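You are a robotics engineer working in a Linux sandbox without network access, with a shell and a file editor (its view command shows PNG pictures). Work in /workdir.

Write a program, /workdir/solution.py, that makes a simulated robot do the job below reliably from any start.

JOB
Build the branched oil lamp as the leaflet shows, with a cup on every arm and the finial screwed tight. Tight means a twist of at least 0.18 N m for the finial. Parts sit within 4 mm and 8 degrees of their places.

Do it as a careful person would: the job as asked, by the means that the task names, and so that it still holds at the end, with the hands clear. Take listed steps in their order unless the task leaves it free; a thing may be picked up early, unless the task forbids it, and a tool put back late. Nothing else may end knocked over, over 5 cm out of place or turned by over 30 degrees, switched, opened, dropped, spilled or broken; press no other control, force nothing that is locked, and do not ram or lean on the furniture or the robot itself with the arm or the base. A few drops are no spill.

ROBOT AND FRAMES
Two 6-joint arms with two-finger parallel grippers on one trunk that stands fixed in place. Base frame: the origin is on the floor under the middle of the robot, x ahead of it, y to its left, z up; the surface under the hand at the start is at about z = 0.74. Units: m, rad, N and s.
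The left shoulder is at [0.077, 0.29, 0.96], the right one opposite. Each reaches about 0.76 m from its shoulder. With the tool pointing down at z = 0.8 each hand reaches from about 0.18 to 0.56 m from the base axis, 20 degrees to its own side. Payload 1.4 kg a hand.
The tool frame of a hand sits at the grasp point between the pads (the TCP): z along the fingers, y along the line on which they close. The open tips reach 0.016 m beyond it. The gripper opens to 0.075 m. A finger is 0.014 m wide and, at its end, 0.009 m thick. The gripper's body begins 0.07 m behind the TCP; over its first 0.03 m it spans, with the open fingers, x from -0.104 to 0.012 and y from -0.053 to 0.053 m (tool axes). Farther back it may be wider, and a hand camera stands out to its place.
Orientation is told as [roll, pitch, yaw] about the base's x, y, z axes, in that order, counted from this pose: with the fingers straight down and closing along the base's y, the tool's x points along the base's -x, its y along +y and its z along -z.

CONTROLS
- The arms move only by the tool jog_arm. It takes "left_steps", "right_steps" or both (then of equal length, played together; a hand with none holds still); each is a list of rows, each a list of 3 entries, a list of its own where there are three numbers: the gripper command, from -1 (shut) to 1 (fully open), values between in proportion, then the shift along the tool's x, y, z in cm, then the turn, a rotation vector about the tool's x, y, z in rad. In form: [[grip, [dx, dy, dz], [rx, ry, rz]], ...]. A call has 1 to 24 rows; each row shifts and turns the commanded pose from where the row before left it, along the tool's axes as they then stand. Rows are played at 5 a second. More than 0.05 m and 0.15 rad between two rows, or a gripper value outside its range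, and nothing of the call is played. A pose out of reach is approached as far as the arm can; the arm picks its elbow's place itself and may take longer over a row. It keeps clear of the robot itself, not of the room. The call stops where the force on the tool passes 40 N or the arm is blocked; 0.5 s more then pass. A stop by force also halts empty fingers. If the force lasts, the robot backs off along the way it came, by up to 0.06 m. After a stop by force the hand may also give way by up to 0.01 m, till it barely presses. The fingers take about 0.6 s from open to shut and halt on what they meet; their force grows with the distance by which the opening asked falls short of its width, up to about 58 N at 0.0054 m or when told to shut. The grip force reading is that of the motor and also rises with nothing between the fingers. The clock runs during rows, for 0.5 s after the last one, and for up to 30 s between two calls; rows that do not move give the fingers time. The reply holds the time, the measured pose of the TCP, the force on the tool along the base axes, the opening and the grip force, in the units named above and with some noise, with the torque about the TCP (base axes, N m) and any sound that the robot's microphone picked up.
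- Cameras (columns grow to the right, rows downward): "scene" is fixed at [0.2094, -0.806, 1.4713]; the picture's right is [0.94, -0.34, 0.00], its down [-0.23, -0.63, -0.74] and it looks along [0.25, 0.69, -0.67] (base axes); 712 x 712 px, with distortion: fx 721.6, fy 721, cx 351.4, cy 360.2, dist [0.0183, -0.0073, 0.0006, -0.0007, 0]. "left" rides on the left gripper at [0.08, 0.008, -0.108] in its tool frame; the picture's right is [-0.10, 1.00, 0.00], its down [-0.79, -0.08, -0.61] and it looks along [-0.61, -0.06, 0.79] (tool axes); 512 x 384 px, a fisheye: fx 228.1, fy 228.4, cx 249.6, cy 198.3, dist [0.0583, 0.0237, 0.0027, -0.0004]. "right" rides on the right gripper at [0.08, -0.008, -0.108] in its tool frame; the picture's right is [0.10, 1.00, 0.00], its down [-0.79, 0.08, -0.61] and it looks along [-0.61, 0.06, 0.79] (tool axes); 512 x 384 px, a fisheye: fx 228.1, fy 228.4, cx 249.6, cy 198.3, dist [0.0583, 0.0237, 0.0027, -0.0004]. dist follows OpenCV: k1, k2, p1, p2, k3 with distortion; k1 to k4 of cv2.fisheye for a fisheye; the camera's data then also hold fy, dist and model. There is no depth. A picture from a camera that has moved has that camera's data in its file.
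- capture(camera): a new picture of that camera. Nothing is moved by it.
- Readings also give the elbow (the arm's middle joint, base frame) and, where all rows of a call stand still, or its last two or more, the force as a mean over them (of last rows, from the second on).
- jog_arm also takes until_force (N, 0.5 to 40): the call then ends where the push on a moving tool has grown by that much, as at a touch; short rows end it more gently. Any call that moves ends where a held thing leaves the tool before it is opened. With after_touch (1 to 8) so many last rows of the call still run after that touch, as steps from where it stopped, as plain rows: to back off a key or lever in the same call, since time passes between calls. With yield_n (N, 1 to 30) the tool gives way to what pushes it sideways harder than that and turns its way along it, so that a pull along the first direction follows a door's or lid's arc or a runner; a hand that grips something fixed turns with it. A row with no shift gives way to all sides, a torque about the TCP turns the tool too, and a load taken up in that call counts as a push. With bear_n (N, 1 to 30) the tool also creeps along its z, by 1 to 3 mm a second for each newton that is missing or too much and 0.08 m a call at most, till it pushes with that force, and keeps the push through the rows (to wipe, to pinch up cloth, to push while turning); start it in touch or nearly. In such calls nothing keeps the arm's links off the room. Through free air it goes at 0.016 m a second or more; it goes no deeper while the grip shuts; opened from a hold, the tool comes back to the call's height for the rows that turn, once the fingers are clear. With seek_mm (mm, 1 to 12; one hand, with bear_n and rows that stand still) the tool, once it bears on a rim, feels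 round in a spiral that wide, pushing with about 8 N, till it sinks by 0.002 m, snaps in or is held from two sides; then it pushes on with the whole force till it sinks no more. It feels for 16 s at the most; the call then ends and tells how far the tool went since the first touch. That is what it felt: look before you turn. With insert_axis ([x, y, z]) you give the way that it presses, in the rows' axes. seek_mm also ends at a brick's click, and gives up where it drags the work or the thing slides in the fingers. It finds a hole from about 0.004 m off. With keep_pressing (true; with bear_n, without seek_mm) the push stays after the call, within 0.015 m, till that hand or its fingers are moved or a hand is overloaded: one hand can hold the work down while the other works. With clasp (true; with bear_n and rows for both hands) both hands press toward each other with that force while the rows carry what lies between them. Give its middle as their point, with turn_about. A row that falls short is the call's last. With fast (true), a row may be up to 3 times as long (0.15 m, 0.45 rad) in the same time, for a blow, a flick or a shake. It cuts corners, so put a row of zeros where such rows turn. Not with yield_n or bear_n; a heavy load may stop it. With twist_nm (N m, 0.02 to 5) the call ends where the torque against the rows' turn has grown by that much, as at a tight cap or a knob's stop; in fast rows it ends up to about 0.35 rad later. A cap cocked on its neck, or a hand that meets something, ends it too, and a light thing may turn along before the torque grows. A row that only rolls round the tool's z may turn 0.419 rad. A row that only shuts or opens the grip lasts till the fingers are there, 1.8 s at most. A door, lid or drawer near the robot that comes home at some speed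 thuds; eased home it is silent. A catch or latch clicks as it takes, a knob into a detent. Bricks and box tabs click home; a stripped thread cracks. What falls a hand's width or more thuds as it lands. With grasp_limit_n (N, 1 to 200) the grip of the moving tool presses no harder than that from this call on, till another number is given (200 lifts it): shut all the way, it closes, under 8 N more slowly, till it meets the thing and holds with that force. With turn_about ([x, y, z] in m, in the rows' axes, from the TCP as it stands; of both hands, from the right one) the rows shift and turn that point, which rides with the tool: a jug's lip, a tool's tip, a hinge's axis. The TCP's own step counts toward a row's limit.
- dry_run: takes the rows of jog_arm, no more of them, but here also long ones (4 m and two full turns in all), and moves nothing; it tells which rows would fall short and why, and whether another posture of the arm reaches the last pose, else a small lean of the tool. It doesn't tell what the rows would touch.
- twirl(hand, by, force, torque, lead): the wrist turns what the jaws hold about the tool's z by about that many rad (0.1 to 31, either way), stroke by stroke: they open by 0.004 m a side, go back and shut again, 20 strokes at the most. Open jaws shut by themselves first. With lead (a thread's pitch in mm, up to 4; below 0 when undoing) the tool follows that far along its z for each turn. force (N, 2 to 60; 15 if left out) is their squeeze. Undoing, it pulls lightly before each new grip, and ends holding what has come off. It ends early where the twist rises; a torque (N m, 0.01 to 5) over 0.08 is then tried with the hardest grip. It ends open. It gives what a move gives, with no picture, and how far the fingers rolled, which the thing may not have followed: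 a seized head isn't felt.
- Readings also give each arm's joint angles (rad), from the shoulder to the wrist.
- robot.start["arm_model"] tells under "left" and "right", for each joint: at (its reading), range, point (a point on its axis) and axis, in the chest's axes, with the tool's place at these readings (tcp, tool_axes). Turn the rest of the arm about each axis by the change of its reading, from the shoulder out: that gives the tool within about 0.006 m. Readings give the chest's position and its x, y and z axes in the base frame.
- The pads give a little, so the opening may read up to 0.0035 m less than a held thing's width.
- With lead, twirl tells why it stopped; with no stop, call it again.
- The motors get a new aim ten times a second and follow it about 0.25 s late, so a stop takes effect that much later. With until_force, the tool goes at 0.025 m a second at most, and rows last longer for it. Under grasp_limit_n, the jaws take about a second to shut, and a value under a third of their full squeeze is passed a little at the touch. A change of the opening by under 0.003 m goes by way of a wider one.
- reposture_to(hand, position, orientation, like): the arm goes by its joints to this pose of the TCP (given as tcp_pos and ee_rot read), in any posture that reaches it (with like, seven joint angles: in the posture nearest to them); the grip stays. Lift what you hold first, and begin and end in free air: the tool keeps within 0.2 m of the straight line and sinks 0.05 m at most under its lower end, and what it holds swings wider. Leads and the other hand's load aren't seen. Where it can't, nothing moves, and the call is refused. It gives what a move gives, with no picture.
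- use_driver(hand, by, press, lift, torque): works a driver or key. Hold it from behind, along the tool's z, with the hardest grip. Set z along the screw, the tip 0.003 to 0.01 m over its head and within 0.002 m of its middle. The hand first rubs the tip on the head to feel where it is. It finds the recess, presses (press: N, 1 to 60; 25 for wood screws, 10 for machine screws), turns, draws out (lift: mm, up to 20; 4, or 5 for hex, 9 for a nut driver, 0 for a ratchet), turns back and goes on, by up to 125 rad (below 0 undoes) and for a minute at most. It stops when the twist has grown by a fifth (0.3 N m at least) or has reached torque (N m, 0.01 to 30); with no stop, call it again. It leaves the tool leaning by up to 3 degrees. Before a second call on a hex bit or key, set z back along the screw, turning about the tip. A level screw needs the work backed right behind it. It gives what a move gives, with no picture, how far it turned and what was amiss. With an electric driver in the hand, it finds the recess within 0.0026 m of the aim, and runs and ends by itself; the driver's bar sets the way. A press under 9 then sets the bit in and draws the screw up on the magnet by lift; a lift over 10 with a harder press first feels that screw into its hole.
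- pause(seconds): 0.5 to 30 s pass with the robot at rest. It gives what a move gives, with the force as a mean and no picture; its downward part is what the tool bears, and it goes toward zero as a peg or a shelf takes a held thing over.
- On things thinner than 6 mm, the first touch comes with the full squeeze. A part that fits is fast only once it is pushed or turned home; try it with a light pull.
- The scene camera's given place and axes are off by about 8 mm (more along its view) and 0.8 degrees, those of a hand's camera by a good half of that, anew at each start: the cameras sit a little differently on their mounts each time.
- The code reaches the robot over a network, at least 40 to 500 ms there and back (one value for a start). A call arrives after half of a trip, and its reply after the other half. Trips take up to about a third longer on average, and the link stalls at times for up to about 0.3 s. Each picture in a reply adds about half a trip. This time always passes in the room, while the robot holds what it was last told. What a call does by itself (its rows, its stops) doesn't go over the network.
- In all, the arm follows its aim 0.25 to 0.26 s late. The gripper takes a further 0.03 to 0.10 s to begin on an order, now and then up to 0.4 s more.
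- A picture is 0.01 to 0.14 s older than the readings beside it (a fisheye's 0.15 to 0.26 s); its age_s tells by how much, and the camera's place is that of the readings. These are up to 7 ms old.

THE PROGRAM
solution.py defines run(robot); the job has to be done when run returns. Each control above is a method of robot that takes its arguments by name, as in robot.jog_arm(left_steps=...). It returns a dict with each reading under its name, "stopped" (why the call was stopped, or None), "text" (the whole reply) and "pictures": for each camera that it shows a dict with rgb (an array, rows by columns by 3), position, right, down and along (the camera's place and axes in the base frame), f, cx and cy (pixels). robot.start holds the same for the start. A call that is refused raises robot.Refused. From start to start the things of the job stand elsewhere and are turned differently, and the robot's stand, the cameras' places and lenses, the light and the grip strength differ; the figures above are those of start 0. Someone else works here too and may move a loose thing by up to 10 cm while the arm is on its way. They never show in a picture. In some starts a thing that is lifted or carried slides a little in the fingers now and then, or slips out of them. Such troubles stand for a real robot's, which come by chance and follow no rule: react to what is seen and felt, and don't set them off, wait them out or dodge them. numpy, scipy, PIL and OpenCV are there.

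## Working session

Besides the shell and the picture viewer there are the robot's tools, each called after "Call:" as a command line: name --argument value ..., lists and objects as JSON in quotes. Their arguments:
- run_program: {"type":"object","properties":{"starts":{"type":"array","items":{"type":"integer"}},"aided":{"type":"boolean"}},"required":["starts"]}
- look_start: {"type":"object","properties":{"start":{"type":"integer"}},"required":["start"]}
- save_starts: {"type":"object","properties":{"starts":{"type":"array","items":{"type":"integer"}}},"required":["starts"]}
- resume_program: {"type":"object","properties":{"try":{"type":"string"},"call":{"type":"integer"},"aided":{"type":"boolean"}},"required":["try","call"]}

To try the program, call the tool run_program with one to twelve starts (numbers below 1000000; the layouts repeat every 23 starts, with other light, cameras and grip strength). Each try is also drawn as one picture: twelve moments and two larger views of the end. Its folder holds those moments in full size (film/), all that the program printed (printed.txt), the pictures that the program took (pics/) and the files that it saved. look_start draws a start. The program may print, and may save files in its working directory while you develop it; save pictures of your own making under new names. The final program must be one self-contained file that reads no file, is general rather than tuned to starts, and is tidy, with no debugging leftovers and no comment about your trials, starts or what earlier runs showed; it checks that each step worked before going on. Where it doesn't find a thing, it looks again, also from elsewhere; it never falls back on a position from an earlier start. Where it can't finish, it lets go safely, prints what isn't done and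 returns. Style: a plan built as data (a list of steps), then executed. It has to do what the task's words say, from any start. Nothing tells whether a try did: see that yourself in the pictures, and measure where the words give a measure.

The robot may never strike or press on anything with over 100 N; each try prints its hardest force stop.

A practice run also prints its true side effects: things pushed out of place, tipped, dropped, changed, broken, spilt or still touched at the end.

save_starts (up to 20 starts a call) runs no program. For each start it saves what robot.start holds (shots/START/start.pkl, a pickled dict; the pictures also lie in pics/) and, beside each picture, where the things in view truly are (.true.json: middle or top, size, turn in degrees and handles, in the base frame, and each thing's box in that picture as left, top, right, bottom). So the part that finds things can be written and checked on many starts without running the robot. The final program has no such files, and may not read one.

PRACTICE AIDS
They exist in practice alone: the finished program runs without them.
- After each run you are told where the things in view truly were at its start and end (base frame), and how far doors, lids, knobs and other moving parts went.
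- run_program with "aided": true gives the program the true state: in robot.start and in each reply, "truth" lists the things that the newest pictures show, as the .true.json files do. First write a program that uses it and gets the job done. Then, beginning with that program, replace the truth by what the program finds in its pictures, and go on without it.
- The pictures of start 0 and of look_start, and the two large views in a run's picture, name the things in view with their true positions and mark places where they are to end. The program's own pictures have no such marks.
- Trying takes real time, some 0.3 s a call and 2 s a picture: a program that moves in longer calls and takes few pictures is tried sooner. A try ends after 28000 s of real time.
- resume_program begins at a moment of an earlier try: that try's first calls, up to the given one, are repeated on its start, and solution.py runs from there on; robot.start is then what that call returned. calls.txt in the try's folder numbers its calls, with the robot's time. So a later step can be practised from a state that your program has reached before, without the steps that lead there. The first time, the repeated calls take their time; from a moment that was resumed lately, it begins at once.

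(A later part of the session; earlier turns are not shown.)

```bash
cd /workdir; python3 -c "
import cv2, numpy as np, json, pickle
for k,r in enumerate([range(7,13),range(13,19),[19,20,21,22,0,0]]):
    ims=[cv2.imread(f'shots/{i}/pics/000_scene.png') for i in r]
    cv2.imwrite(f'v/m{k+2}.png',np.vstack([np.hstack(ims[:3]),np.hstack(ims[3:])]))
for i in range(23):
    T={}
    for c in ['scene','left','right']:
        for t in json.load(open(f'shots/{i}/pics/000_{c}.true.json'))['things']:
            T[(t['name'],tuple(t['centre']))]=t
    d=pickle.load(open(f'shots/{i}/start.pkl','rb'))
    print('==',i,len(T),d['pictures']['scene']['position'],d['pictures']['scene']['f'],d['left_tcp_pos'],d['right_tcp_pos'],d['chest position'],d['left_ee_rot'],d['right_ee_rot'])
    if i<4:
      for k in sorted(T): t=T[k]; print('  ',t['name'],t['centre'],t['size'],t['yaw'],t['tilt'],t['foot_top_z'],[x for x in t if x not in('name','centre','size','yaw','tilt','foot_top_z','box')])
"
```

```text
== 0 16 [ 0.2094 -0.806   1.4713] 721.6 [0.3061, 0.133, 0.9923] [0.3102, -0.1218, 0.9635] [-0.0, 0.0, 0.96] [-0.007, -0.002, 0.0] [0.01, -0.002, 0.004]
   cross hub [0.481, -0.2, 0.749] [0.058, 0.058, 0.018] -50.0 0 [0.74, 0.758] []
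   drip dish [0.699, -0.294, 0.751] [0.123, 0.12, 0.022] 126.0 0 [0.74, 0.762] []
   lamp foot [0.49, -0.04, 0.849] [0.146, 0.146, 0.218] -90.0 0 [0.74, 0.958] []
   long lamp arm [0.336, 0.092, 0.747] [0.1, 0.019, 0.049] -26.0 81 [0.734, 0.76] []
   long lamp arm [0.521, 0.146, 0.747] [0.1, 0.019, 0.049] -10.0 81 [0.734, 0.76] []
   long lamp arm [0.677, 0.215, 0.748] [0.1, 0.019, 0.049] 133.0 90 [0.736, 0.759] []
   long lamp arm [0.684, 0.34, 0.747] [0.1, 0.019, 0.049] 108.0 81 [0.734, 0.76] []
   oil cup [0.377, -0.016, 0.754] [0.041, 0.041, 0.028] -92.0 0 [0.74, 0.768] []
   oil cup [0.461, 0.231, 0.754] [0.041, 0.041, 0.028] -161.0 0 [0.74, 0.768] []
   oil cup [0.642, -0.082, 0.754] [0.041, 0.041, 0.028] -145.0 0 [0.74, 0.768] []
   oil cup [0.668, 0.058, 0.754] [0.041, 0.041, 0.028] -154.0 0 [0.74, 0.768] []
   oil cup [0.668, 0.141, 0.754] [0.041, 0.041, 0.028] 155.0 0 [0.74, 0.768] []
   short baluster [0.441, -0.484, 0.755] [0.036, 0.036, 0.03] -53.0 0 [0.74, 0.77] []
   short lamp arm [0.542, 0.384, 0.766] [0.064, 0.019, 0.049] -89.0 9 [0.739, 0.793] []
   straight hub [0.362, -0.164, 0.749] [0.058, 0.022, 0.018] -88.0 0 [0.74, 0.758] []
   tall baluster [0.416, -0.326, 0.77] [0.027, 0.027, 0.06] 58.0 0 [0.74, 0.8] []
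== 1 16 [-0.2202 -0.9902  1.7381] 821.2 [0.3072, 0.1293, 0.9638] [0.3002, -0.1474, 0.9634] [0.0001, -0.0001, 0.9601] [-0.008, -0.002, -0.003] [0.009, -0.002, -0.004]
   cross hub [0.3, -0.182, 0.749] [0.058, 0.058, 0.018] 168.0 0 [0.74, 0.758] []
   drip dish [0.627, -0.325, 0.751] [0.123, 0.12, 0.022] -115.0 0 [0.74, 0.762] []
   lamp foot [0.44, -0.14, 0.849] [0.146, 0.146, 0.218] -90.0 0 [0.74, 0.958] []
   long lamp arm [0.321, 0.376, 0.747] [0.1, 0.019, 0.049] -8.0 81 [0.734, 0.76] []
   long lamp arm [0.413, 0.226, 0.769] [0.1, 0.019, 0.049] 88.0 2 [0.743, 0.795] []
   long lamp arm [0.445, 0.028, 0.747] [0.1, 0.019, 0.049] 88.0 81 [0.734, 0.76] []
   long lamp arm [0.626, 0.013, 0.748] [0.1, 0.019, 0.049] 88.0 90 [0.736, 0.759] []
   oil cup [0.315, -0.029, 0.754] [0.041, 0.041, 0.028] 34.0 0 [0.74, 0.768] []
   oil cup [0.368, 0.054, 0.754] [0.041, 0.041, 0.028] -140.0 0 [0.74, 0.768] []
   oil cup [0.489, -0.296, 0.754] [0.041, 0.041, 0.028] -36.0 0 [0.74, 0.768] []
   oil cup [0.53, 0.009, 0.754] [0.041, 0.041, 0.028] 58.0 0 [0.74, 0.768] []
   oil cup [0.574, -0.15, 0.754] [0.041, 0.041, 0.028] -69.0 0 [0.74, 0.768] []
   short baluster [0.643, -0.158, 0.755] [0.036, 0.036, 0.03] 70.0 0 [0.74, 0.77] []
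   short lamp arm [0.453, 0.206, 0.77] [0.064, 0.019, 0.049] 88.0 2 [0.744, 0.795] []
   straight hub [0.335, -0.362, 0.749] [0.058, 0.022, 0.018] -179.0 0 [0.74, 0.758] []
   tall baluster [0.361, -0.415, 0.77] [0.027, 0.027, 0.06] 123.0 0 [0.74, 0.8] []
== 2 16 [ 0.1011 -0.1697  1.9014] 679.8 [0.3497, 0.1829, 0.9635] [0.2775, -0.4433, 1.018] [0.0001, -0.0002, 0.96] [-0.005, 0.002, 0.0] [-0.023, 0.0, -0.002]
   cross hub [0.318, -0.412, 0.749] [0.058, 0.058, 0.018] 168.0 0 [0.74, 0.758] []
   drip dish [0.554, -0.332, 0.751] [0.123, 0.12, 0.022] 58.0 0 [0.74, 0.762] []
   lamp foot [0.362, -0.101, 0.849] [0.146, 0.146, 0.218] -87.0 0 [0.74, 0.958] []
   long lamp arm [0.203, 0.229, 0.74] [0.1, 0.019, 0.049] -9.0 21 [0.699, 0.781] []
   long lamp arm [0.283, 0.074, 0.747] [0.1, 0.019, 0.049] -122.0 81 [0.734, 0.76] []
   long lamp arm [0.304, 0.419, 0.748] [0.1, 0.019, 0.049] -3.0 90 [0.736, 0.759] []
   long lamp arm [0.583, 0.21, 0.747] [0.1, 0.019, 0.049] -170.0 81 [0.734, 0.76] []
   oil cup [0.275, 0.142, 0.754] [0.041, 0.041, 0.028] -179.0 0 [0.74, 0.768] []
   oil cup [0.439, 0.138, 0.754] [0.041, 0.041, 0.028] -168.0 0 [0.74, 0.768] []
   oil cup [0.445, 0.053, 0.754] [0.041, 0.041, 0.028] 115.0 0 [0.74, 0.768] []
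   oil cup [0.503, -0.182, 0.754] [0.041, 0.041, 0.028] 4.0 0 [0.74, 0.768] []
   oil cup [0.593, 0.335, 0.754] [0.041, 0.041, 0.028] 13.0 0 [0.74, 0.768] []
   short baluster [0.314, -0.243, 0.755] [0.036, 0.036, 0.03] 55.0 0 [0.74, 0.77] []
   short lamp arm [0.601, 0.061, 0.747] [0.064, 0.019, 0.049] -122.0 81 [0.734, 0.76] []
   straight hub [0.285, -0.543, 0.749] [0.058, 0.022, 0.018] 158.0 0 [0.74, 0.758] []
   tall baluster [0.586, -0.115, 0.77] [0.027, 0.027, 0.06] 108.0 0 [0.74, 0.8] []
== 3 16 [-0.0225  0.9874  2.2335] 960.9 [0.3093, 0.1178, 0.9646] [0.2572, -0.4661, 1.0035] [-0.0001, -0.0001, 0.96] [0.011, 0.019, 0.0] [-0.019, 0.002, 0.002]
   cross hub [0.485, -0.563, 0.749] [0.058, 0.058, 0.018] 38.0 0 [0.74, 0.758] []
   drip dish [0.586, -0.287, 0.751] [0.123, 0.12, 0.022] 76.0 0 [0.74, 0.762] []
   lamp foot [0.395, -0.114, 0.849] [0.146, 0.146, 0.218] 152.0 0 [0.74, 0.958] []
   long lamp arm [0.349, 0.231, 0.747] [0.1, 0.019, 0.049] 101.0 81 [0.734, 0.76] []
   long lamp arm [0.418, 0.295, 0.769] [0.1, 0.019, 0.049] 96.0 2 [0.743, 0.795] []
   long lamp arm [0.628, 0.147, 0.747] [0.1, 0.019, 0.049] 64.0 81 [0.734, 0.76] []
   long lamp arm [0.659, 0.008, 0.748] [0.1, 0.019, 0.049] 55.0 90 [0.736, 0.759] []
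   oil cup [0.383, 0.072, 0.754] [0.041, 0.041, 0.028] 163.0 0 [0.74, 0.768] []
   oil cup [0.473, 0.062, 0.754] [0.041, 0.041, 0.028] -150.0 0 [0.74, 0.768] []
   oil cup [0.536, -0.017, 0.754] [0.041, 0.041, 0.028] -11.0 0 [0.74, 0.768] []
   oil cup [0.654, 0.329, 0.754] [0.041, 0.041, 0.028] 111.0 0 [0.74, 0.768] []
   oil cup [0.655, -0.086, 0.754] [0.041, 0.041, 0.028] 14.0 0 [0.74, 0.768] []
   short baluster [0.583, -0.167, 0.755] [0.036, 0.036, 0.03] 65.0 0 [0.74, 0.77] []
   short lamp arm [0.353, 0.414, 0.747] [0.064, 0.019, 0.049] -115.0 81 [0.734, 0.76] []
   straight hub [0.617, -0.458, 0.749] [0.058, 0.022, 0.018] 96.0 0 [0.74, 0.758] []
   tall baluster [0.347, -0.424, 0.77] [0.027, 0.027, 0.06] -124.0 0 [0.74, 0.8] []
== 4 16 [ 0.3689 -0.7877  1.4209] 724.0 [0.2989, 0.2509, 1.0062] [0.2713, -0.0368, 0.9642] [-0.0003, -0.0001, 0.9599] [-0.005, 0.028, -0.002] [0.002, -0.005, 0.004]
== 5 16 [0.2568 0.0074 1.8913] 543.2 [0.2901, 0.1661, 0.9872] [0.311, -0.1209, 0.9645] [0.0001, 0.0, 0.9598] [-0.007, 0.0, 0.002] [0.009, -0.002, 0.002]
== 6 16 [0.4549 0.7984 1.4529] 676.0 [0.2674, 0.4582, 0.9628] [0.3462, -0.1901, 0.9644] [-0.0001, -0.0, 0.96] [0.018, 0.006, 0.003] [0.009, -0.002, 0.0]
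== 7 16 [0.1889 0.0041 1.8867] 589.3 [0.3023, 0.1404, 0.9646] [0.2653, -0.4615, 0.9647] [-0.0002, -0.0, 0.96] [-0.007, 0.002, -0.002] [-0.014, -0.003, -0.005]
== 8 16 [-0.1281  1.0092  2.2712] 960.9 [0.3012, 0.1447, 0.9647] [0.2719, -0.445, 1.0133] [0.0, 0.0002, 0.96] [-0.011, -0.002, 0.0] [-0.016, 0.007, 0.0]
== 9 16 [0.326  0.5421 1.535 ] 640.1 [0.3185, 0.0989, 0.9648] [0.2395, -0.4935, 1.0104] [-0.0003, -0.0, 0.9602] [-0.009, 0.0, -0.003] [-0.014, 0.001, -0.002]
== 10 16 [ 0.2287 -0.0737  1.8287] 642.6 [0.351, 0.1808, 0.9646] [0.3201, -0.094, 0.9641] [0.0001, 0.0002, 0.96] [-0.012, -0.001, 0.0] [0.002, 0.002, 0.001]
== 11 16 [-0.1607  0.7004  1.856 ] 819.3 [0.3008, 0.148, 0.9934] [0.2726, -0.4461, 0.9926] [0.0002, 0.0, 0.96] [0.005, -0.005, -0.002] [-0.018, 0.004, 0.0]
== 12 16 [0.1905 0.7495 1.4887] 635.8 [0.3532, 0.1774, 0.9644] [0.3126, -0.1156, 0.9643] [-0.0, -0.0001, 0.9601] [-0.009, -0.002, 0.0] [0.007, 0.0, 0.0]
== 13 16 [-0.6131  1.5234  2.1601] 960.9 [0.3351, 0.4069, 0.9634] [0.3068, -0.3757, 0.9614] [-0.0002, -0.0001, 0.9599] [0.009, -0.003, 0.003] [-0.005, 0.007, -0.003]
== 14 16 [-0.1605  1.2479  1.8463] 960.9 [0.3053, 0.1328, 0.9639] [0.2659, -0.459, 1.0189] [-0.0001, -0.0, 0.9602] [-0.012, 0.0, -0.004] [-0.026, 0.0, -0.004]
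== 15 16 [0.0504 1.1017 1.6771] 960.9 [0.3282, 0.2591, 0.9648] [0.3022, -0.3915, 0.9631] [0.0002, -0.0001, 0.9601] [-0.009, -0.003, 0.0] [-0.012, 0.007, -0.002]
== 16 16 [0.2319 0.0721 1.9002] 607.7 [0.2685, 0.0585, 0.9636] [0.2321, -0.4984, 0.9619] [-0.0001, -0.0, 0.96] [-0.002, -0.01, -0.002] [-0.014, 0.007, 0.004]
== 17 16 [ 0.2195 -0.1555  1.9234] 610.6 [0.2941, 0.1579, 0.994] [0.2988, -0.1437, 0.9664] [0.0001, -0.0001, 0.9601] [-0.007, 0.002, 0.0] [0.0, 0.014, 0.004]
== 18 16 [-0.09    1.4148  1.8592] 960.9 [0.3199, 0.2393, 0.9631] [0.2882, -0.4265, 0.9864] [0.0003, -0.0, 0.96] [0.002, -0.024, 0.002] [-0.025, -0.002, -0.003]
== 19 16 [-0.1911 -1.078   1.6412] 861.0 [0.3131, 0.1158, 0.9648] [0.2783, -0.1854, 1.0203] [-0.0, -0.0, 0.9601] [-0.007, -0.002, -0.002] [0.005, -0.002, -0.002]
== 20 16 [-0.1301  1.4496  1.7799] 960.9 [0.284, 0.2764, 0.9846] [0.3053, -0.3809, 0.9596] [-0.0, -0.0001, 0.9601] [0.005, -0.003, 0.002] [-0.014, 0.011, -0.002]
== 21 16 [0.4215 0.8332 1.5162] 760.9 [0.3466, 0.1891, 0.9643] [0.3132, -0.1149, 0.9972] [-0.0, 0.0, 0.9601] [-0.005, 0.001, 0.002] [0.007, -0.002, 0.002]
== 22 16 [ 0.1709 -0.795   1.4925] 726.1 [0.2664, 0.0665, 0.9945] [0.2807, -0.1739, 1.0284] [-0.0, 0.0, 0.96] [-0.002, -0.01, -0.004] [-0.003, 0.023, 0.004]
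```

View /workdir/v/m2.png

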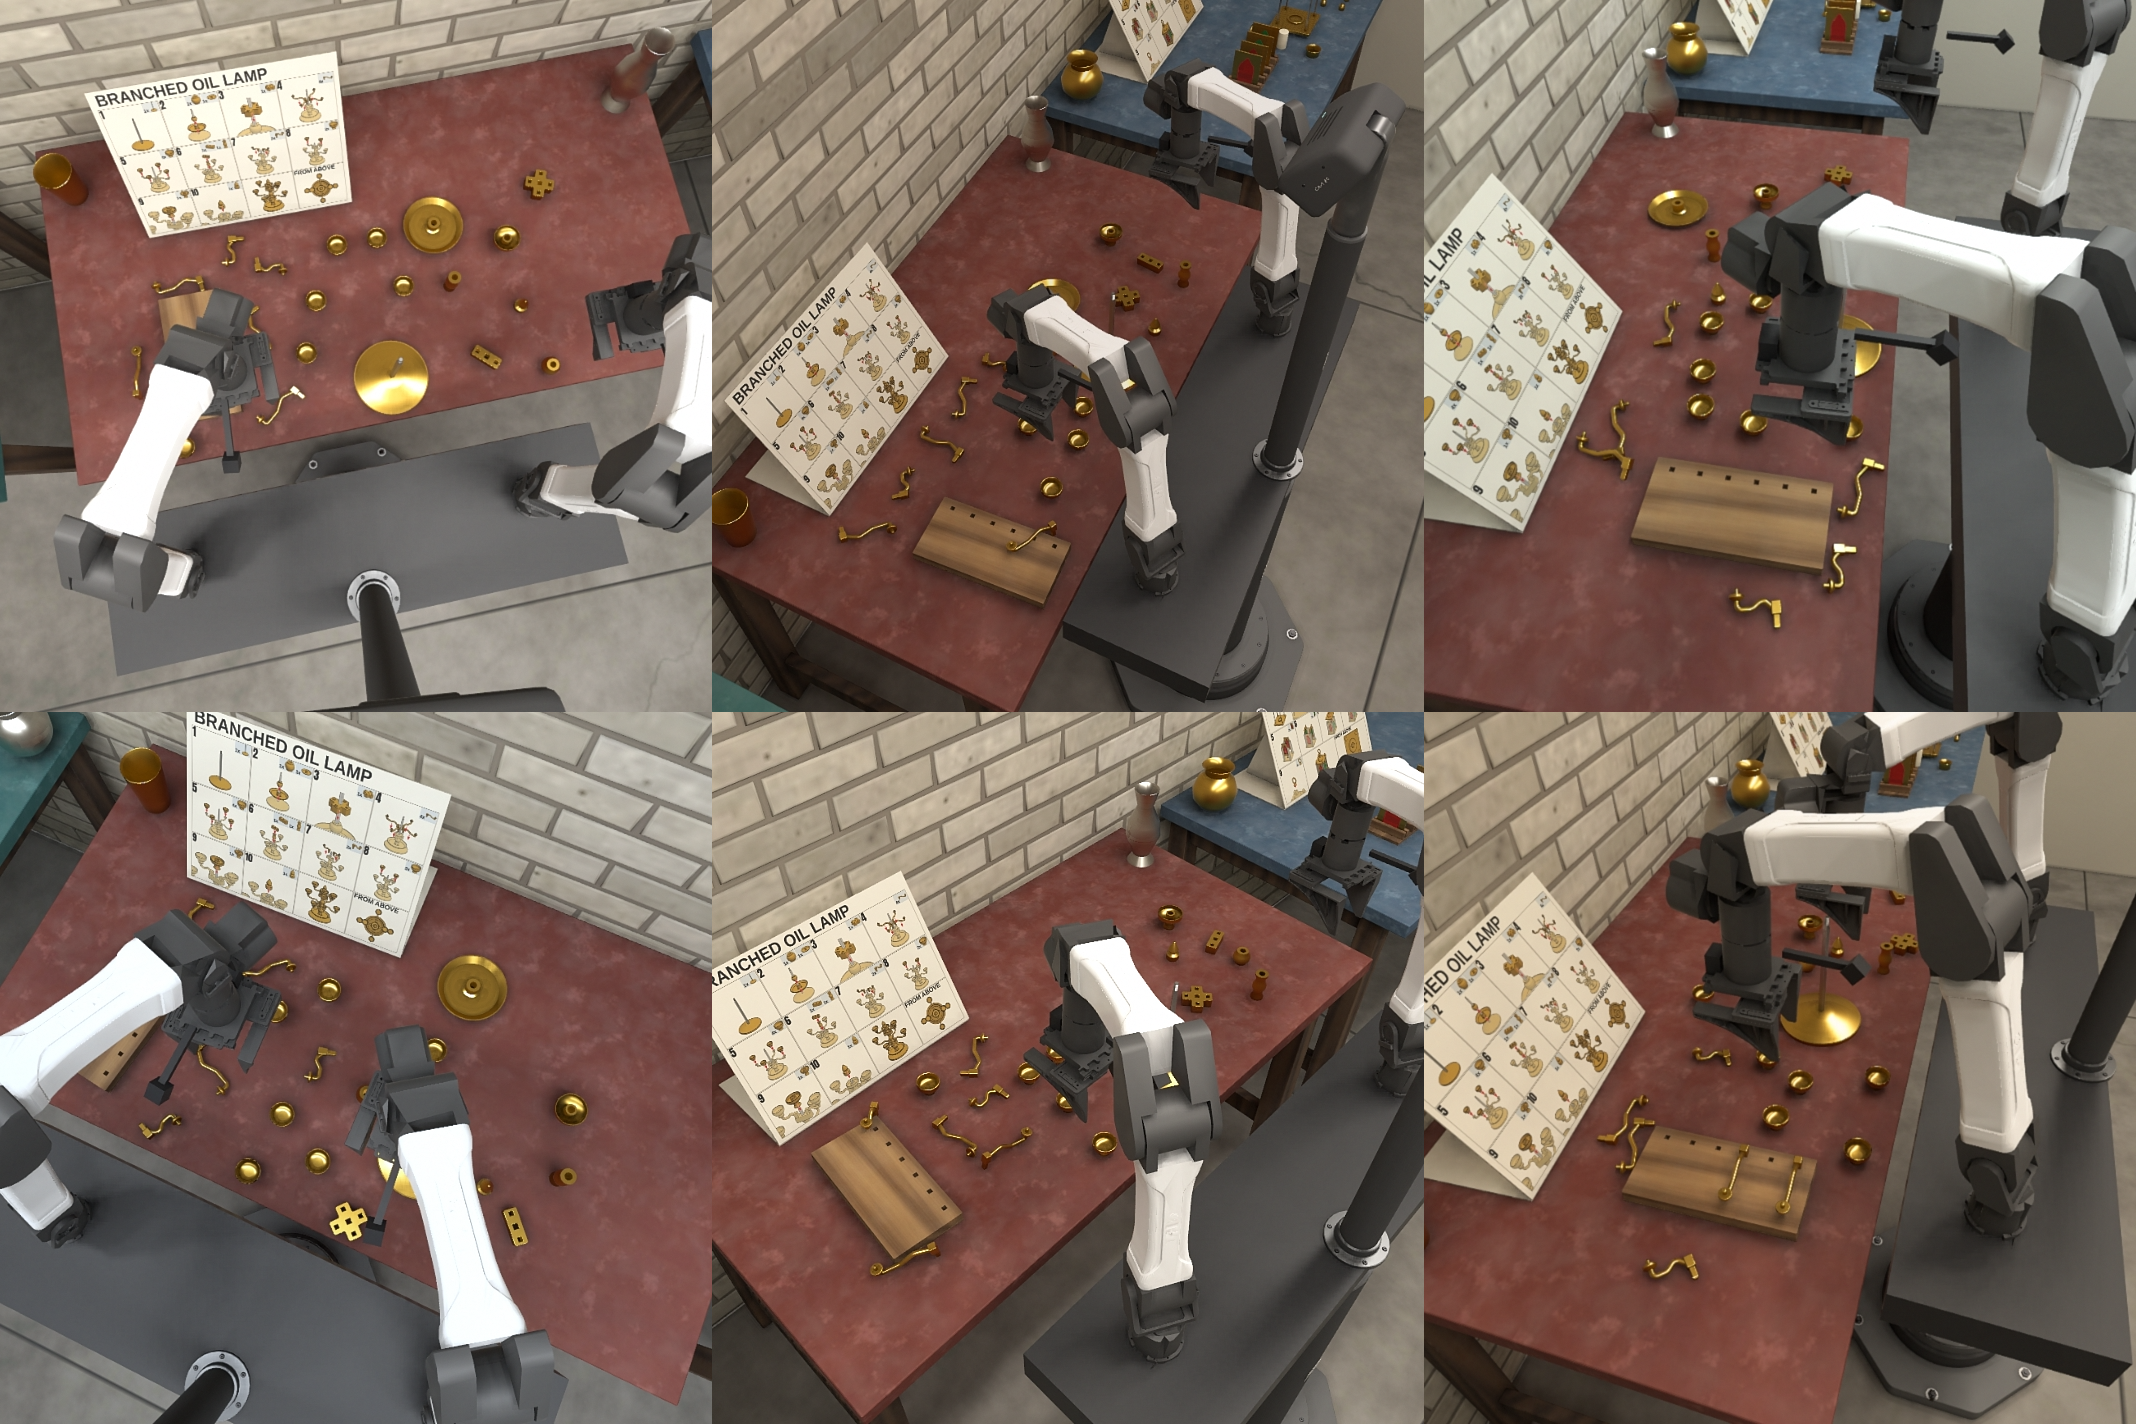

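View /workdir/v/m3.png

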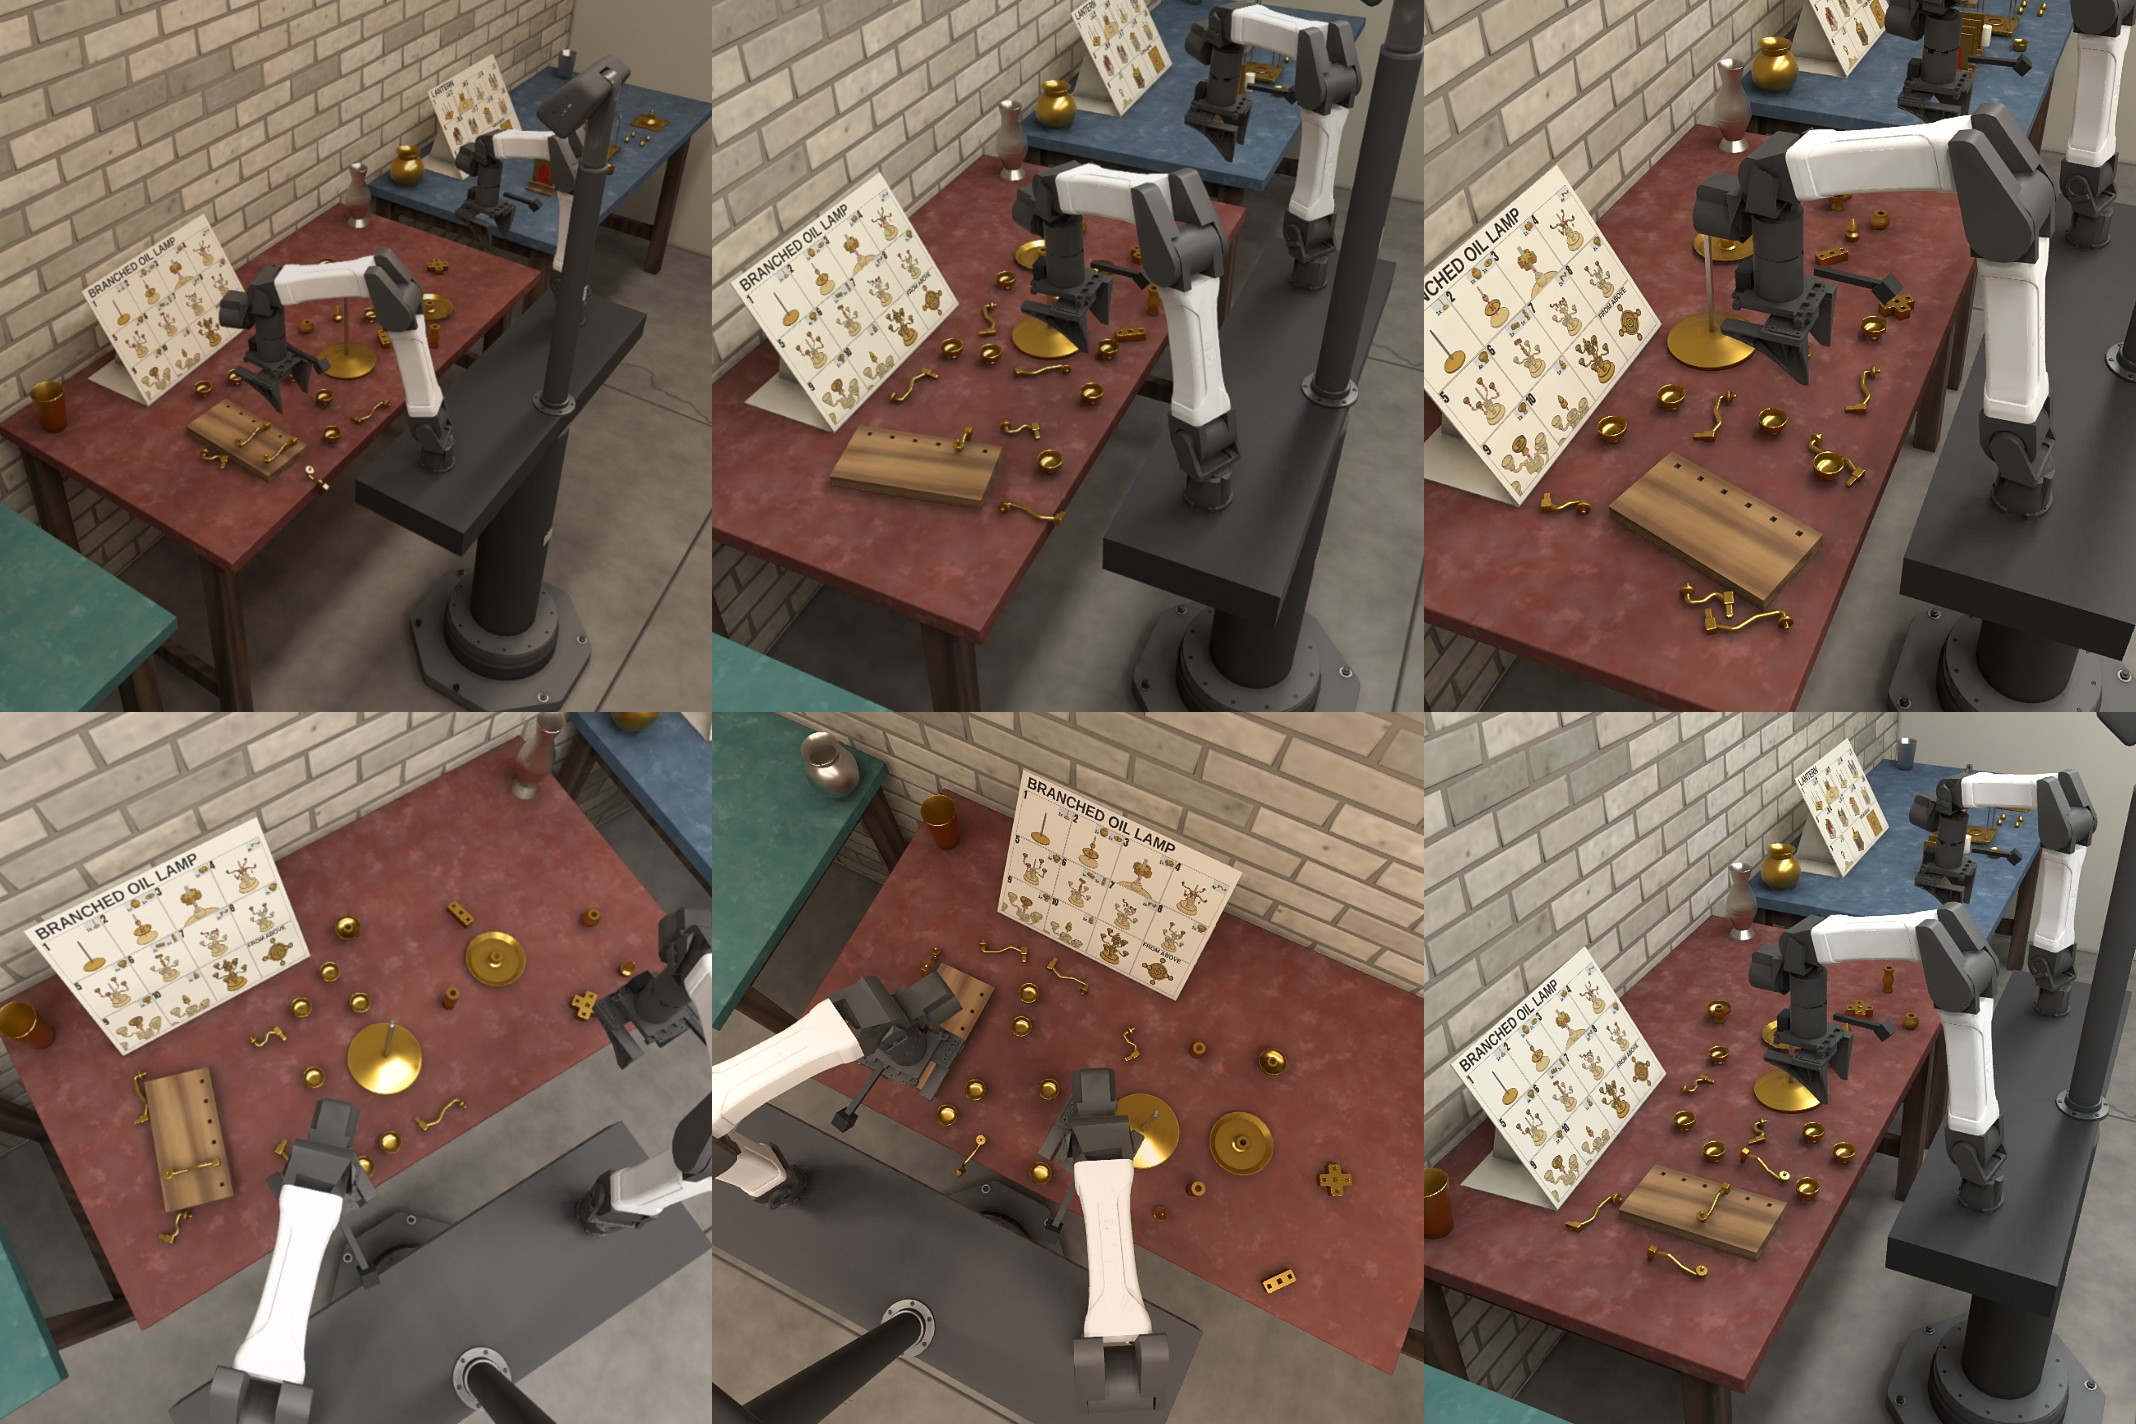

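```bash
cd /workdir
python3 -c "
import pickle, numpy as np, json
from scipy.spatial.transform import Rotation as R
np.set_printoptions(precision=4,suppress=True,linewidth=150)
for s in [0,2,6,13]:
  d=pickle.load(open(f'shots/{s}/start.pkl','rb'))
  for h in ['left','right']:
    m=d['arm_model'][h]
    P=np.array(m['point']);A=np.array(m['axis']);q=np.array(m['at'])
    q0=np.array([0,0,0,np.pi/2,np.pi/2,np.pi/2,0])
    tcp=np.array(m['tcp']);T=np.array(m['tool_axes'])
    for j in range(7):
        if j==2: continue
        r=R.from_rotvec(A[j]*(q0[j]-q[j]))
        P[j+1:]=r.apply(P[j+1:]-P[j])+P[j] if j<6 else P[j+1:]
        if j<6: A[j+1:]=r.apply(A[j+1:])
        tcp=r.apply(tcp-P[j])+P[j];T=r.apply(T)
    print(s,h,P.ravel(),tcp); 
    if s==0: print(A,T)
import collections
for i in range(23):
    T=json.load(open(f'shots/{i}/pics/000_scene.true.json'))['things']
    def f(t):
        x,y,z=t['centre']
        return '%.2f'%min(np.hypot(x-.06,y-.3),np.hypot(x-.06,y+.3))
    print(i,[(t['centre'][:2],t['yaw']) for t in T if t['name']=='lamp foot'],' '.join(t['name'].replace('lamp ','').replace(' ','')[:6]+':'+f(t)+('(%d)'%t['tilt'] if 'arm' in t['name'] else '') for t in sorted(T,key=lambda t:t['name']) if t['name']!='lamp foot'))
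"
```

```text
0 left [ 0.06    0.3    -0.0409  0.08    0.2999  0.      0.08    0.2999  0.      0.08    0.3     0.264   0.325   0.3     0.324   0.3645  0.3     0.2501
  0.3249  0.3     0.2147] [0.281  0.3    0.0837]
[[ 0.      0.     -1.    ]
 [-0.      1.      0.    ]
 [ 0.      0.      0.    ]
 [-0.      1.      0.    ]
 [-0.      1.      0.    ]
 [ 1.      0.      0.0001]
 [-0.0001  0.      1.    ]] [[-1.     -0.     -0.0001]
 [-0.      1.     -0.    ]
 [ 0.0001 -0.     -1.    ]]
0 right [ 0.06   -0.3    -0.0409  0.08   -0.3     0.      0.08   -0.3     0.      0.08   -0.3     0.264   0.325  -0.3     0.324   0.3645 -0.3     0.25
  0.325  -0.3     0.2147] [ 0.2811 -0.3     0.0837]
[[ 0.      0.      1.    ]
 [-0.0001  1.      0.    ]
 [ 0.      0.      0.    ]
 [-0.0001  1.     -0.    ]
 [-0.0001  1.     -0.    ]
 [-1.     -0.0001 -0.0001]
 [ 0.0001 -0.0001 -1.0001]] [[-1.     -0.     -0.0001]
 [-0.      1.     -0.0001]
 [ 0.0001 -0.0001 -1.0001]]
2 left [ 0.06    0.3    -0.0409  0.08    0.3     0.      0.08    0.3     0.      0.0801  0.3     0.264   0.325   0.3     0.324   0.3645  0.3     0.25
  0.325   0.3     0.2147] [0.281  0.3    0.0837]
2 right [ 0.06   -0.3    -0.0409  0.08   -0.3     0.      0.08   -0.3     0.      0.08   -0.2999  0.264   0.325  -0.3     0.324   0.3645 -0.3     0.2499
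  0.325  -0.3     0.2146] [ 0.281  -0.3     0.0836]
6 left [ 0.06    0.3    -0.0409  0.08    0.3     0.      0.08    0.3     0.      0.08    0.3     0.264   0.3251  0.3     0.324   0.3645  0.3     0.25
  0.325   0.3     0.2147] [0.281  0.3    0.0837]
6 right [ 0.06   -0.3    -0.0409  0.08   -0.2999  0.      0.08   -0.2999  0.      0.08   -0.2999  0.264   0.325  -0.2999  0.324   0.3645 -0.3     0.25
  0.325  -0.3     0.2147] [ 0.281  -0.3     0.0837]
13 left [ 0.06    0.3    -0.0409  0.08    0.3     0.      0.08    0.3     0.      0.08    0.3     0.264   0.325   0.3     0.324   0.3645  0.3     0.25
  0.3251  0.3     0.2147] [0.281  0.2999 0.0837]
13 right [ 0.06   -0.3    -0.0409  0.08   -0.2999  0.      0.08   -0.2999  0.      0.08   -0.3     0.264   0.3251 -0.3     0.324   0.3645 -0.3     0.2499
  0.325  -0.3     0.2147] [ 0.281  -0.3     0.0837]
0 [([0.49, -0.04], -90.0)] crossh:0.43 dripdi:0.64 longar:0.49(81) longar:0.63(81) longar:0.62(90) longar:0.35(81) oilcup:0.43 oilcup:0.41 oilcup:0.62 oilcup:0.65 oilcup:0.63 shortb:0.42 shorta:0.49(9) straig:0.33 tallba:0.36
1 [([0.44, -0.14], -90.0)] crossh:0.27 dripdi:0.57 longar:0.27(81) longar:0.47(81) longar:0.63(90) longar:0.36(2) oilcup:0.37 oilcup:0.39 oilcup:0.43 oilcup:0.54 oilcup:0.55 shortb:0.60 shorta:0.40(2) straig:0.28 tallba:0.32
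2 [([0.362, -0.101], -87.0)] crossh:0.28 dripdi:0.50 longar:0.32(81) longar:0.16(21) longar:0.27(90) longar:0.53(81) oilcup:0.46 oilcup:0.53 oilcup:0.46 oilcup:0.27 oilcup:0.41 shortb:0.26 shorta:0.59(81) straig:0.33 tallba:0.56
3 [([0.395, -0.114], 152.0)] crossh:0.50 dripdi:0.53 longar:0.30(81) longar:0.36(2) longar:0.59(81) longar:0.67(90) oilcup:0.55 oilcup:0.40 oilcup:0.63 oilcup:0.48 oilcup:0.59 shortb:0.54 shorta:0.31(81) straig:0.58 tallba:0.31
4 [([0.527, 0.03], -106.0)] crossh:0.68 dripdi:0.66 longar:0.33(2) longar:0.37(2) longar:0.41(2) longar:0.53(81) oilcup:0.50 oilcup:0.58 oilcup:0.32 oilcup:0.43 oilcup:0.39 shortb:0.32 shorta:0.36(81) straig:0.39 tallba:0.42
5 [([0.543, -0.008], -147.0)] crossh:0.49 dripdi:0.53 longar:0.28(81) longar:0.30(81) longar:0.38(90) longar:0.61(81) oilcup:0.35 oilcup:0.38 oilcup:0.47 oilcup:0.62 oilcup:0.58 shortb:0.41 shorta:0.57(81) straig:0.36 tallba:0.62
6 [([0.438, -0.133], -66.0)] crossh:0.42 dripdi:0.63 longar:0.58(81) longar:0.35(81) longar:0.60(90) longar:0.30(81) oilcup:0.51 oilcup:0.35 oilcup:0.56 oilcup:0.40 oilcup:0.44 shortb:0.48 shorta:0.50(81) straig:0.30 tallba:0.30
7 [([0.324, -0.118], -80.0)] crossh:0.63 dripdi:0.55 longar:0.31(81) longar:0.45(81) longar:0.38(15) longar:0.53(90) oilcup:0.43 oilcup:0.59 oilcup:0.21 oilcup:0.45 oilcup:0.57 shortb:0.26 shorta:0.60(81) straig:0.27 tallba:0.42
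8 [([0.342, -0.154], -94.0)] crossh:0.33 dripdi:0.47 longar:0.24(11) longar:0.56(81) longar:0.52(81) longar:0.51(90) oilcup:0.40 oilcup:0.36 oilcup:0.46 oilcup:0.43 oilcup:0.28 shortb:0.44 shorta:0.55(81) straig:0.36 tallba:0.27
9 [([0.338, -0.194], -125.0)] crossh:0.51 dripdi:0.67 longar:0.63(56) longar:0.58(81) longar:0.31(90) longar:0.64(81) oilcup:0.48 oilcup:0.37 oilcup:0.42 oilcup:0.53 oilcup:0.50 shortb:0.40 shorta:0.26(81) straig:0.30 tallba:0.54
10 [([0.375, -0.133], -84.0)] crossh:0.28 dripdi:0.65 longar:0.31(81) longar:0.51(81) longar:0.53(90) longar:0.36(2) oilcup:0.34 oilcup:0.25 oilcup:0.54 oilcup:0.45 oilcup:0.37 shortb:0.47 shorta:0.44(81) straig:0.27 tallba:0.38
11 [([0.399, -0.139], -50.0)] crossh:0.41 dripdi:0.61 longar:0.38(15) longar:0.49(81) longar:0.42(15) longar:0.65(90) oilcup:0.57 oilcup:0.61 oilcup:0.37 oilcup:0.56 oilcup:0.56 shortb:0.46 shorta:0.54(81) straig:0.53 tallba:0.36
12 [([0.367, -0.113], -25.0)] crossh:0.22 dripdi:0.59 longar:0.25(2) longar:0.50(81) longar:0.33(2) longar:0.55(81) oilcup:0.37 oilcup:0.45 oilcup:0.34 oilcup:0.57 oilcup:0.33 shortb:0.37 shorta:0.39(81) straig:0.37 tallba:0.22
13 [([0.486, 0.016], -89.0)] crossh:0.50 dripdi:0.38 longar:0.34(2) longar:0.31(81) longar:0.42(2) longar:0.63(81) oilcup:0.39 oilcup:0.59 oilcup:0.50 oilcup:0.28 oilcup:0.62 shortb:0.64 shorta:0.25(25) straig:0.44 tallba:0.32
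14 [([0.49, -0.09], -90.0)] crossh:0.39 dripdi:0.57 longar:0.26(71) longar:0.49(81) longar:0.60(90) longar:0.60(81) oilcup:0.38 oilcup:0.28 oilcup:0.59 oilcup:0.63 oilcup:0.37 shortb:0.57 shorta:0.38(81) straig:0.33 tallba:0.28
15 [([0.578, 0.023], 86.0)] crossh:0.30 dripdi:0.61 longar:0.33(90) longar:0.36(81) longar:0.27(81) longar:0.46(81) oilcup:0.36 oilcup:0.56 oilcup:0.37 oilcup:0.26 oilcup:0.46 shortb:0.38 shorta:0.37(81) straig:0.42 tallba:0.52
16 [([0.491, -0.166], -84.0)] crossh:0.41 dripdi:0.52 longar:0.30(81) longar:0.43(2) longar:0.41(81) longar:0.61(81) oilcup:0.54 oilcup:0.39 oilcup:0.65 oilcup:0.56 oilcup:0.64 shortb:0.61 shorta:0.65(81) straig:0.64 tallba:0.46
17 [([0.436, -0.21], 88.0)] crossh:0.53 dripdi:0.45 longar:0.29(81) longar:0.30(21) longar:0.59(90) longar:0.65(81) oilcup:0.50 oilcup:0.31 oilcup:0.46 oilcup:0.35 oilcup:0.56 shortb:0.57 shorta:0.56(81) straig:0.34 tallba:0.32
18 [([0.49, 0.01], -90.0)] crossh:0.40 dripdi:0.52 longar:0.47(15) longar:0.38(15) longar:0.42(2) longar:0.62(81) oilcup:0.37 oilcup:0.29 oilcup:0.58 oilcup:0.66 oilcup:0.29 shortb:0.28 shorta:0.46(81) straig:0.43 tallba:0.40
19 [([0.555, -0.211], -72.0)] crossh:0.43 dripdi:0.56 longar:0.47(81) longar:0.35(81) longar:0.31(90) longar:0.50(2) oilcup:0.41 oilcup:0.56 oilcup:0.38 oilcup:0.41 oilcup:0.34 shortb:0.26 shorta:0.57(81) straig:0.24 tallba:0.27
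20 [([0.483, 0.083], -87.0)] crossh:0.45 dripdi:0.65 longar:0.46(81) longar:0.32(81) longar:0.59(15) longar:0.65(81) oilcup:0.53 oilcup:0.41 oilcup:0.61 oilcup:0.59 oilcup:0.54 shortb:0.50 shorta:0.49(81) straig:0.58 tallba:0.45
21 [([0.47, -0.091], 3.0)] crossh:0.35 dripdi:0.61 longar:0.49(81) longar:0.39(81) longar:0.58(90) longar:0.57(2) oilcup:0.42 oilcup:0.35 oilcup:0.54 oilcup:0.45 oilcup:0.47 shortb:0.57 shorta:0.35(81) straig:0.44 tallba:0.34
22 [([0.34, -0.14], -90.0)] crossh:0.20 dripdi:0.48 longar:0.43(81) longar:0.18(81) longar:0.45(90) longar:0.31(2) oilcup:0.57 oilcup:0.41 oilcup:0.34 oilcup:0.31 oilcup:0.49 shortb:0.45 shorta:0.19(81) straig:0.43 tallba:0.46
```

```bash
mkdir -p /workdir/src /workdir/exp; cd /workdir; cat > solution.py <<'E'
import time, numpy as np
def show(tag, r, t0):
    print('##', tag, 'wall %.2f' % (time.time()-t0), 'pics', list(r.get('pictures', {})), 'keys', [k for k in r if k not in ('text','pictures')])
    print(r['text'])
def run(robot):
    t0=time.time(); r=robot.jog_arm(right_steps=[[1,[0,0,0],[0,0,0]]]); show('zero',r,t0)
    t0=time.time(); r=robot.jog_arm(right_steps=[[1,[0,0,0],[0,0,0]]]*3); show('zero3',r,t0)
    t0=time.time(); r=robot.jog_arm(right_steps=[[1,[0,-3,0],[0,0,0]]]*5); show('move',r,t0)
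    for i in range(3):
        t0=time.time(); r=robot.jog_arm(right_steps=[[1,[0,0,0],[0,0,0]]]); print(r['t'],r['right_tcp_pos'],r['right_ee_rot'],time.time()-t0)
    for i in range(8):
        t0=time.time(); r=robot.jog_arm(right_steps=[[1,[0,-0.1,0],[0,0,0]]]); print(r['t'],r['right_tcp_pos'],r['right_ee_rot'],r['right_contact_force'],time.time()-t0)
    t0=time.time(); r=robot.capture(camera='right'); show('cap',r,t0)
    print(r.get('truth'))
    t0=time.time(); r=robot.pause(seconds=0.5); show('pause',r,t0)
    t0=time.time(); r=robot.dry_run(right_steps=[[1,[-40,0,20],[0,0,0]]]); show('dry',r,t0)
    t0=time.time(); r=robot.reposture_to(hand='right',position=[0.4,-0.4,0.92],orientation=[0,0,0.3]); show('repost',r,t0)
    t0=time.time(); r=robot.capture(camera='right'); show('cap',r,t0)
    print(r.get('truth'))
    t0=time.time(); a=np.random.rand(1000,1000); b=a@a; print('matmul',time.time()-t0)
    t0=time.time(); s=0
    for i in range(5000000): s+=i
    print('loop',time.time()-t0)
E
python3 -c "
import time,numpy as np
t0=time.time(); a=np.random.rand(1000,1000); b=a@a; print('matmul',time.time()-t0)
def f():
  t0=time.time(); s=0
  for i in range(5000000): s+=i
  print('loop',time.time()-t0)
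f()"
```

```text
matmul 0.10120654106140137
loop 0.1976327896118164
```

Call:
run_program --starts '[0]' --aided true

```text
start 0: the program ran to its end; ended at 16 s after 19 calls; force stops 0; side effects: none; picture: runs/003_start0/film.png
truly, at the start (base frame, m): lamp foot middle [0.49, -0.04, 0.849], turned -90.0 degrees; drip dish middle [0.699, -0.294, 0.751], turned 126.0 degrees; short baluster middle [0.441, -0.484, 0.755], turned -53.0 degrees; cross hub middle [0.481, -0.2, 0.749], turned -50.0 degrees; long lamp arm middle [0.521, 0.146, 0.747], turned -10.0 degrees; oil cup middle [0.377, -0.016, 0.754], turned -92.0 degrees; long lamp arm middle [0.684, 0.34, 0.747], turned 108.0 degrees; oil cup middle [0.461, 0.231, 0.754], turned -161.0 degrees; long lamp arm middle [0.677, 0.215, 0.748], turned 133.0 degrees; oil cup middle [0.642, -0.082, 0.754], turned -145.0 degrees; long lamp arm middle [0.336, 0.092, 0.747], turned -26.0 degrees; oil cup middle [0.668, 0.058, 0.754], turned -154.0 degrees; tall baluster middle [0.416, -0.326, 0.77], turned 58.0 degrees; straight hub middle [0.362, -0.164, 0.749], turned -88.0 degrees; short lamp arm middle [0.542, 0.384, 0.766], turned -89.0 degrees; oil cup middle [0.668, 0.141, 0.754], turned 155.0 degrees
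truly, at the end (base frame, m): lamp foot middle [0.49, -0.04, 0.849], turned -90.0 degrees; drip dish middle [0.699, -0.294, 0.751], turned 126.0 degrees; short baluster middle [0.441, -0.484, 0.755], turned -53.0 degrees; cross hub middle [0.481, -0.2, 0.749], turned -50.0 degrees; long lamp arm middle [0.521, 0.146, 0.747], turned -10.0 degrees; oil cup middle [0.377, -0.016, 0.754], turned -92.0 degrees; long lamp arm middle [0.684, 0.34, 0.747], turned 108.0 degrees; oil cup middle [0.461, 0.231, 0.754], turned -161.0 degrees; long lamp arm middle [0.677, 0.215, 0.748], turned 133.0 degrees; long lamp arm middle [0.336, 0.092, 0.747], turned -26.0 degrees; oil cup middle [0.668, 0.058, 0.754], turned -154.0 degrees; tall baluster middle [0.416, -0.326, 0.77], turned 58.0 degrees; straight hub middle [0.362, -0.164, 0.749], turned -88.0 degrees; short lamp arm middle [0.542, 0.384, 0.766], turned -89.0 degrees; oil cup middle [0.668, 0.141, 0.754], turned 155.0 degrees; short lamp arm middle [0.359, 0.189, 0.752], turned 166.0 degrees
]
chest position: [-0.0, 0.0, 0.96]
chest axes: [[1.0, 0.0, 0.0], [0.0, 1.0, 0.0], [0.0, 0.0, 1.0]]
## cap wall 0.96 pics ['right'] keys ['stopped', 'taken', 'truth']
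taken
[{'name': 'lamp foot', 'centre': [0.49, -0.04, 0.849], 'size': [0.146, 0.146, 0.218], 'yaw': -90.0, 'tilt': 0, 'foot_top_z': [0.74, 0.958]}, {'name': 'drip dish', 'centre': [0.699, -0.294, 0.751], 'size': [0.123, 0.12, 0.022], 'yaw': 126.0, 'tilt': 0, 'foot_top_z': [0.74, 0.762]}, {'name': 'short baluster', 'centre': [0.441, -0.484, 0.755], 'size': [0.036, 0.036, 0.03], 'yaw': -53.0, 'tilt': 0, 'foot_top_z': [0.74, 0.77]}, {'name': 'cross hub', 'centre': [0.481, -0.2, 0.749], 'size': [0.058, 0.058, 0.018], 'yaw': -50.0, 'tilt': 0, 'foot_top_z': [0.74, 0.758]}, {'name': 'long lamp arm', 'centre': [0.521, 0.146, 0.747], 'size': [0.1, 0.019, 0.049], 'yaw': -10.0, 'tilt': 81, 'foot_top_z': [0.734, 0.76]}, {'name': 'oil cup', 'centre': [0.377, -0.016, 0.754], 'size': [0.041, 0.041, 0.028], 'yaw': -92.0, 'tilt': 0, 'foot_top_z': [0.74, 0.768]}, {'name': 'long lamp arm', 'centre': [0.684, 0.34, 0.747], 'size': [0.1, 0.019, 0.049], 'yaw': 108.0, 'tilt': 81, 'foot_top_z': [0.734, 0.76]}, {'name': 'oil cup', 'centre': [0.461, 0.231, 0.754], 'size': [0.041, 0.041, 0.028], 'yaw': -161.0, 'tilt': 0, 'foot_top_z': [0.74, 0.768]}, {'name': 'long lamp arm', 'centre': [0.677, 0.215, 0.748], 'size': [0.1, 0.019, 0.049], 'yaw': 133.0, 'tilt': 90, 'foot_top_z': [0.736, 0.759]}, {'name': 'oil cup', 'centre': [0.642, -0.082, 0.754], 'size': [0.041, 0.041, 0.028], 'yaw': -145.0, 'tilt': 0, 'foot_top_z': [0.74, 0.768]}, {'name': 'long lamp arm', 'centre': [0.336, 0.092, 0.747], 'size': [0.1, 0.019, 0.049], 'yaw': -26.0, 'tilt': 81, 'foot_top_z': [0.734, 0.76]}, {'name': 'oil cup', 'centre': [0.668, 0.058, 0.754], 'size': [0.041, 0.041, 0.028], 'yaw': -154.0, 'tilt': 0, 'foot_top_z': [0.74, 0.768]}, {'name': 'tall baluster', 'centre': [0.416, -0.326, 0.77], 'size': [0.027, 0.027, 0.06], 'yaw':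 58.0, 'tilt': 0, 'foot_top_z': [0.74, 0.8]}, {'name': 'straight hub', 'centre': [0.362, -0.164, 0.749], 'size': [0.058, 0.022, 0.018], 'yaw': -88.0, 'tilt': 0, 'foot_top_z': [0.74, 0.758]}, {'name': 'short lamp arm', 'centre': [0.542, 0.384, 0.766], 'size': [0.064, 0.019, 0.049], 'yaw': -89.0, 'tilt': 9, 'foot_top_z': [0.739, 0.793]}, {'name': 'oil cup', 'centre': [0.668, 0.141, 0.754], 'size': [0.041, 0.041, 0.028], 'yaw': 155.0, 'tilt': 0, 'foot_top_z': [0.74, 0.768]}]
matmul 0.23215842247009277
loop 0.4320526123046875
```

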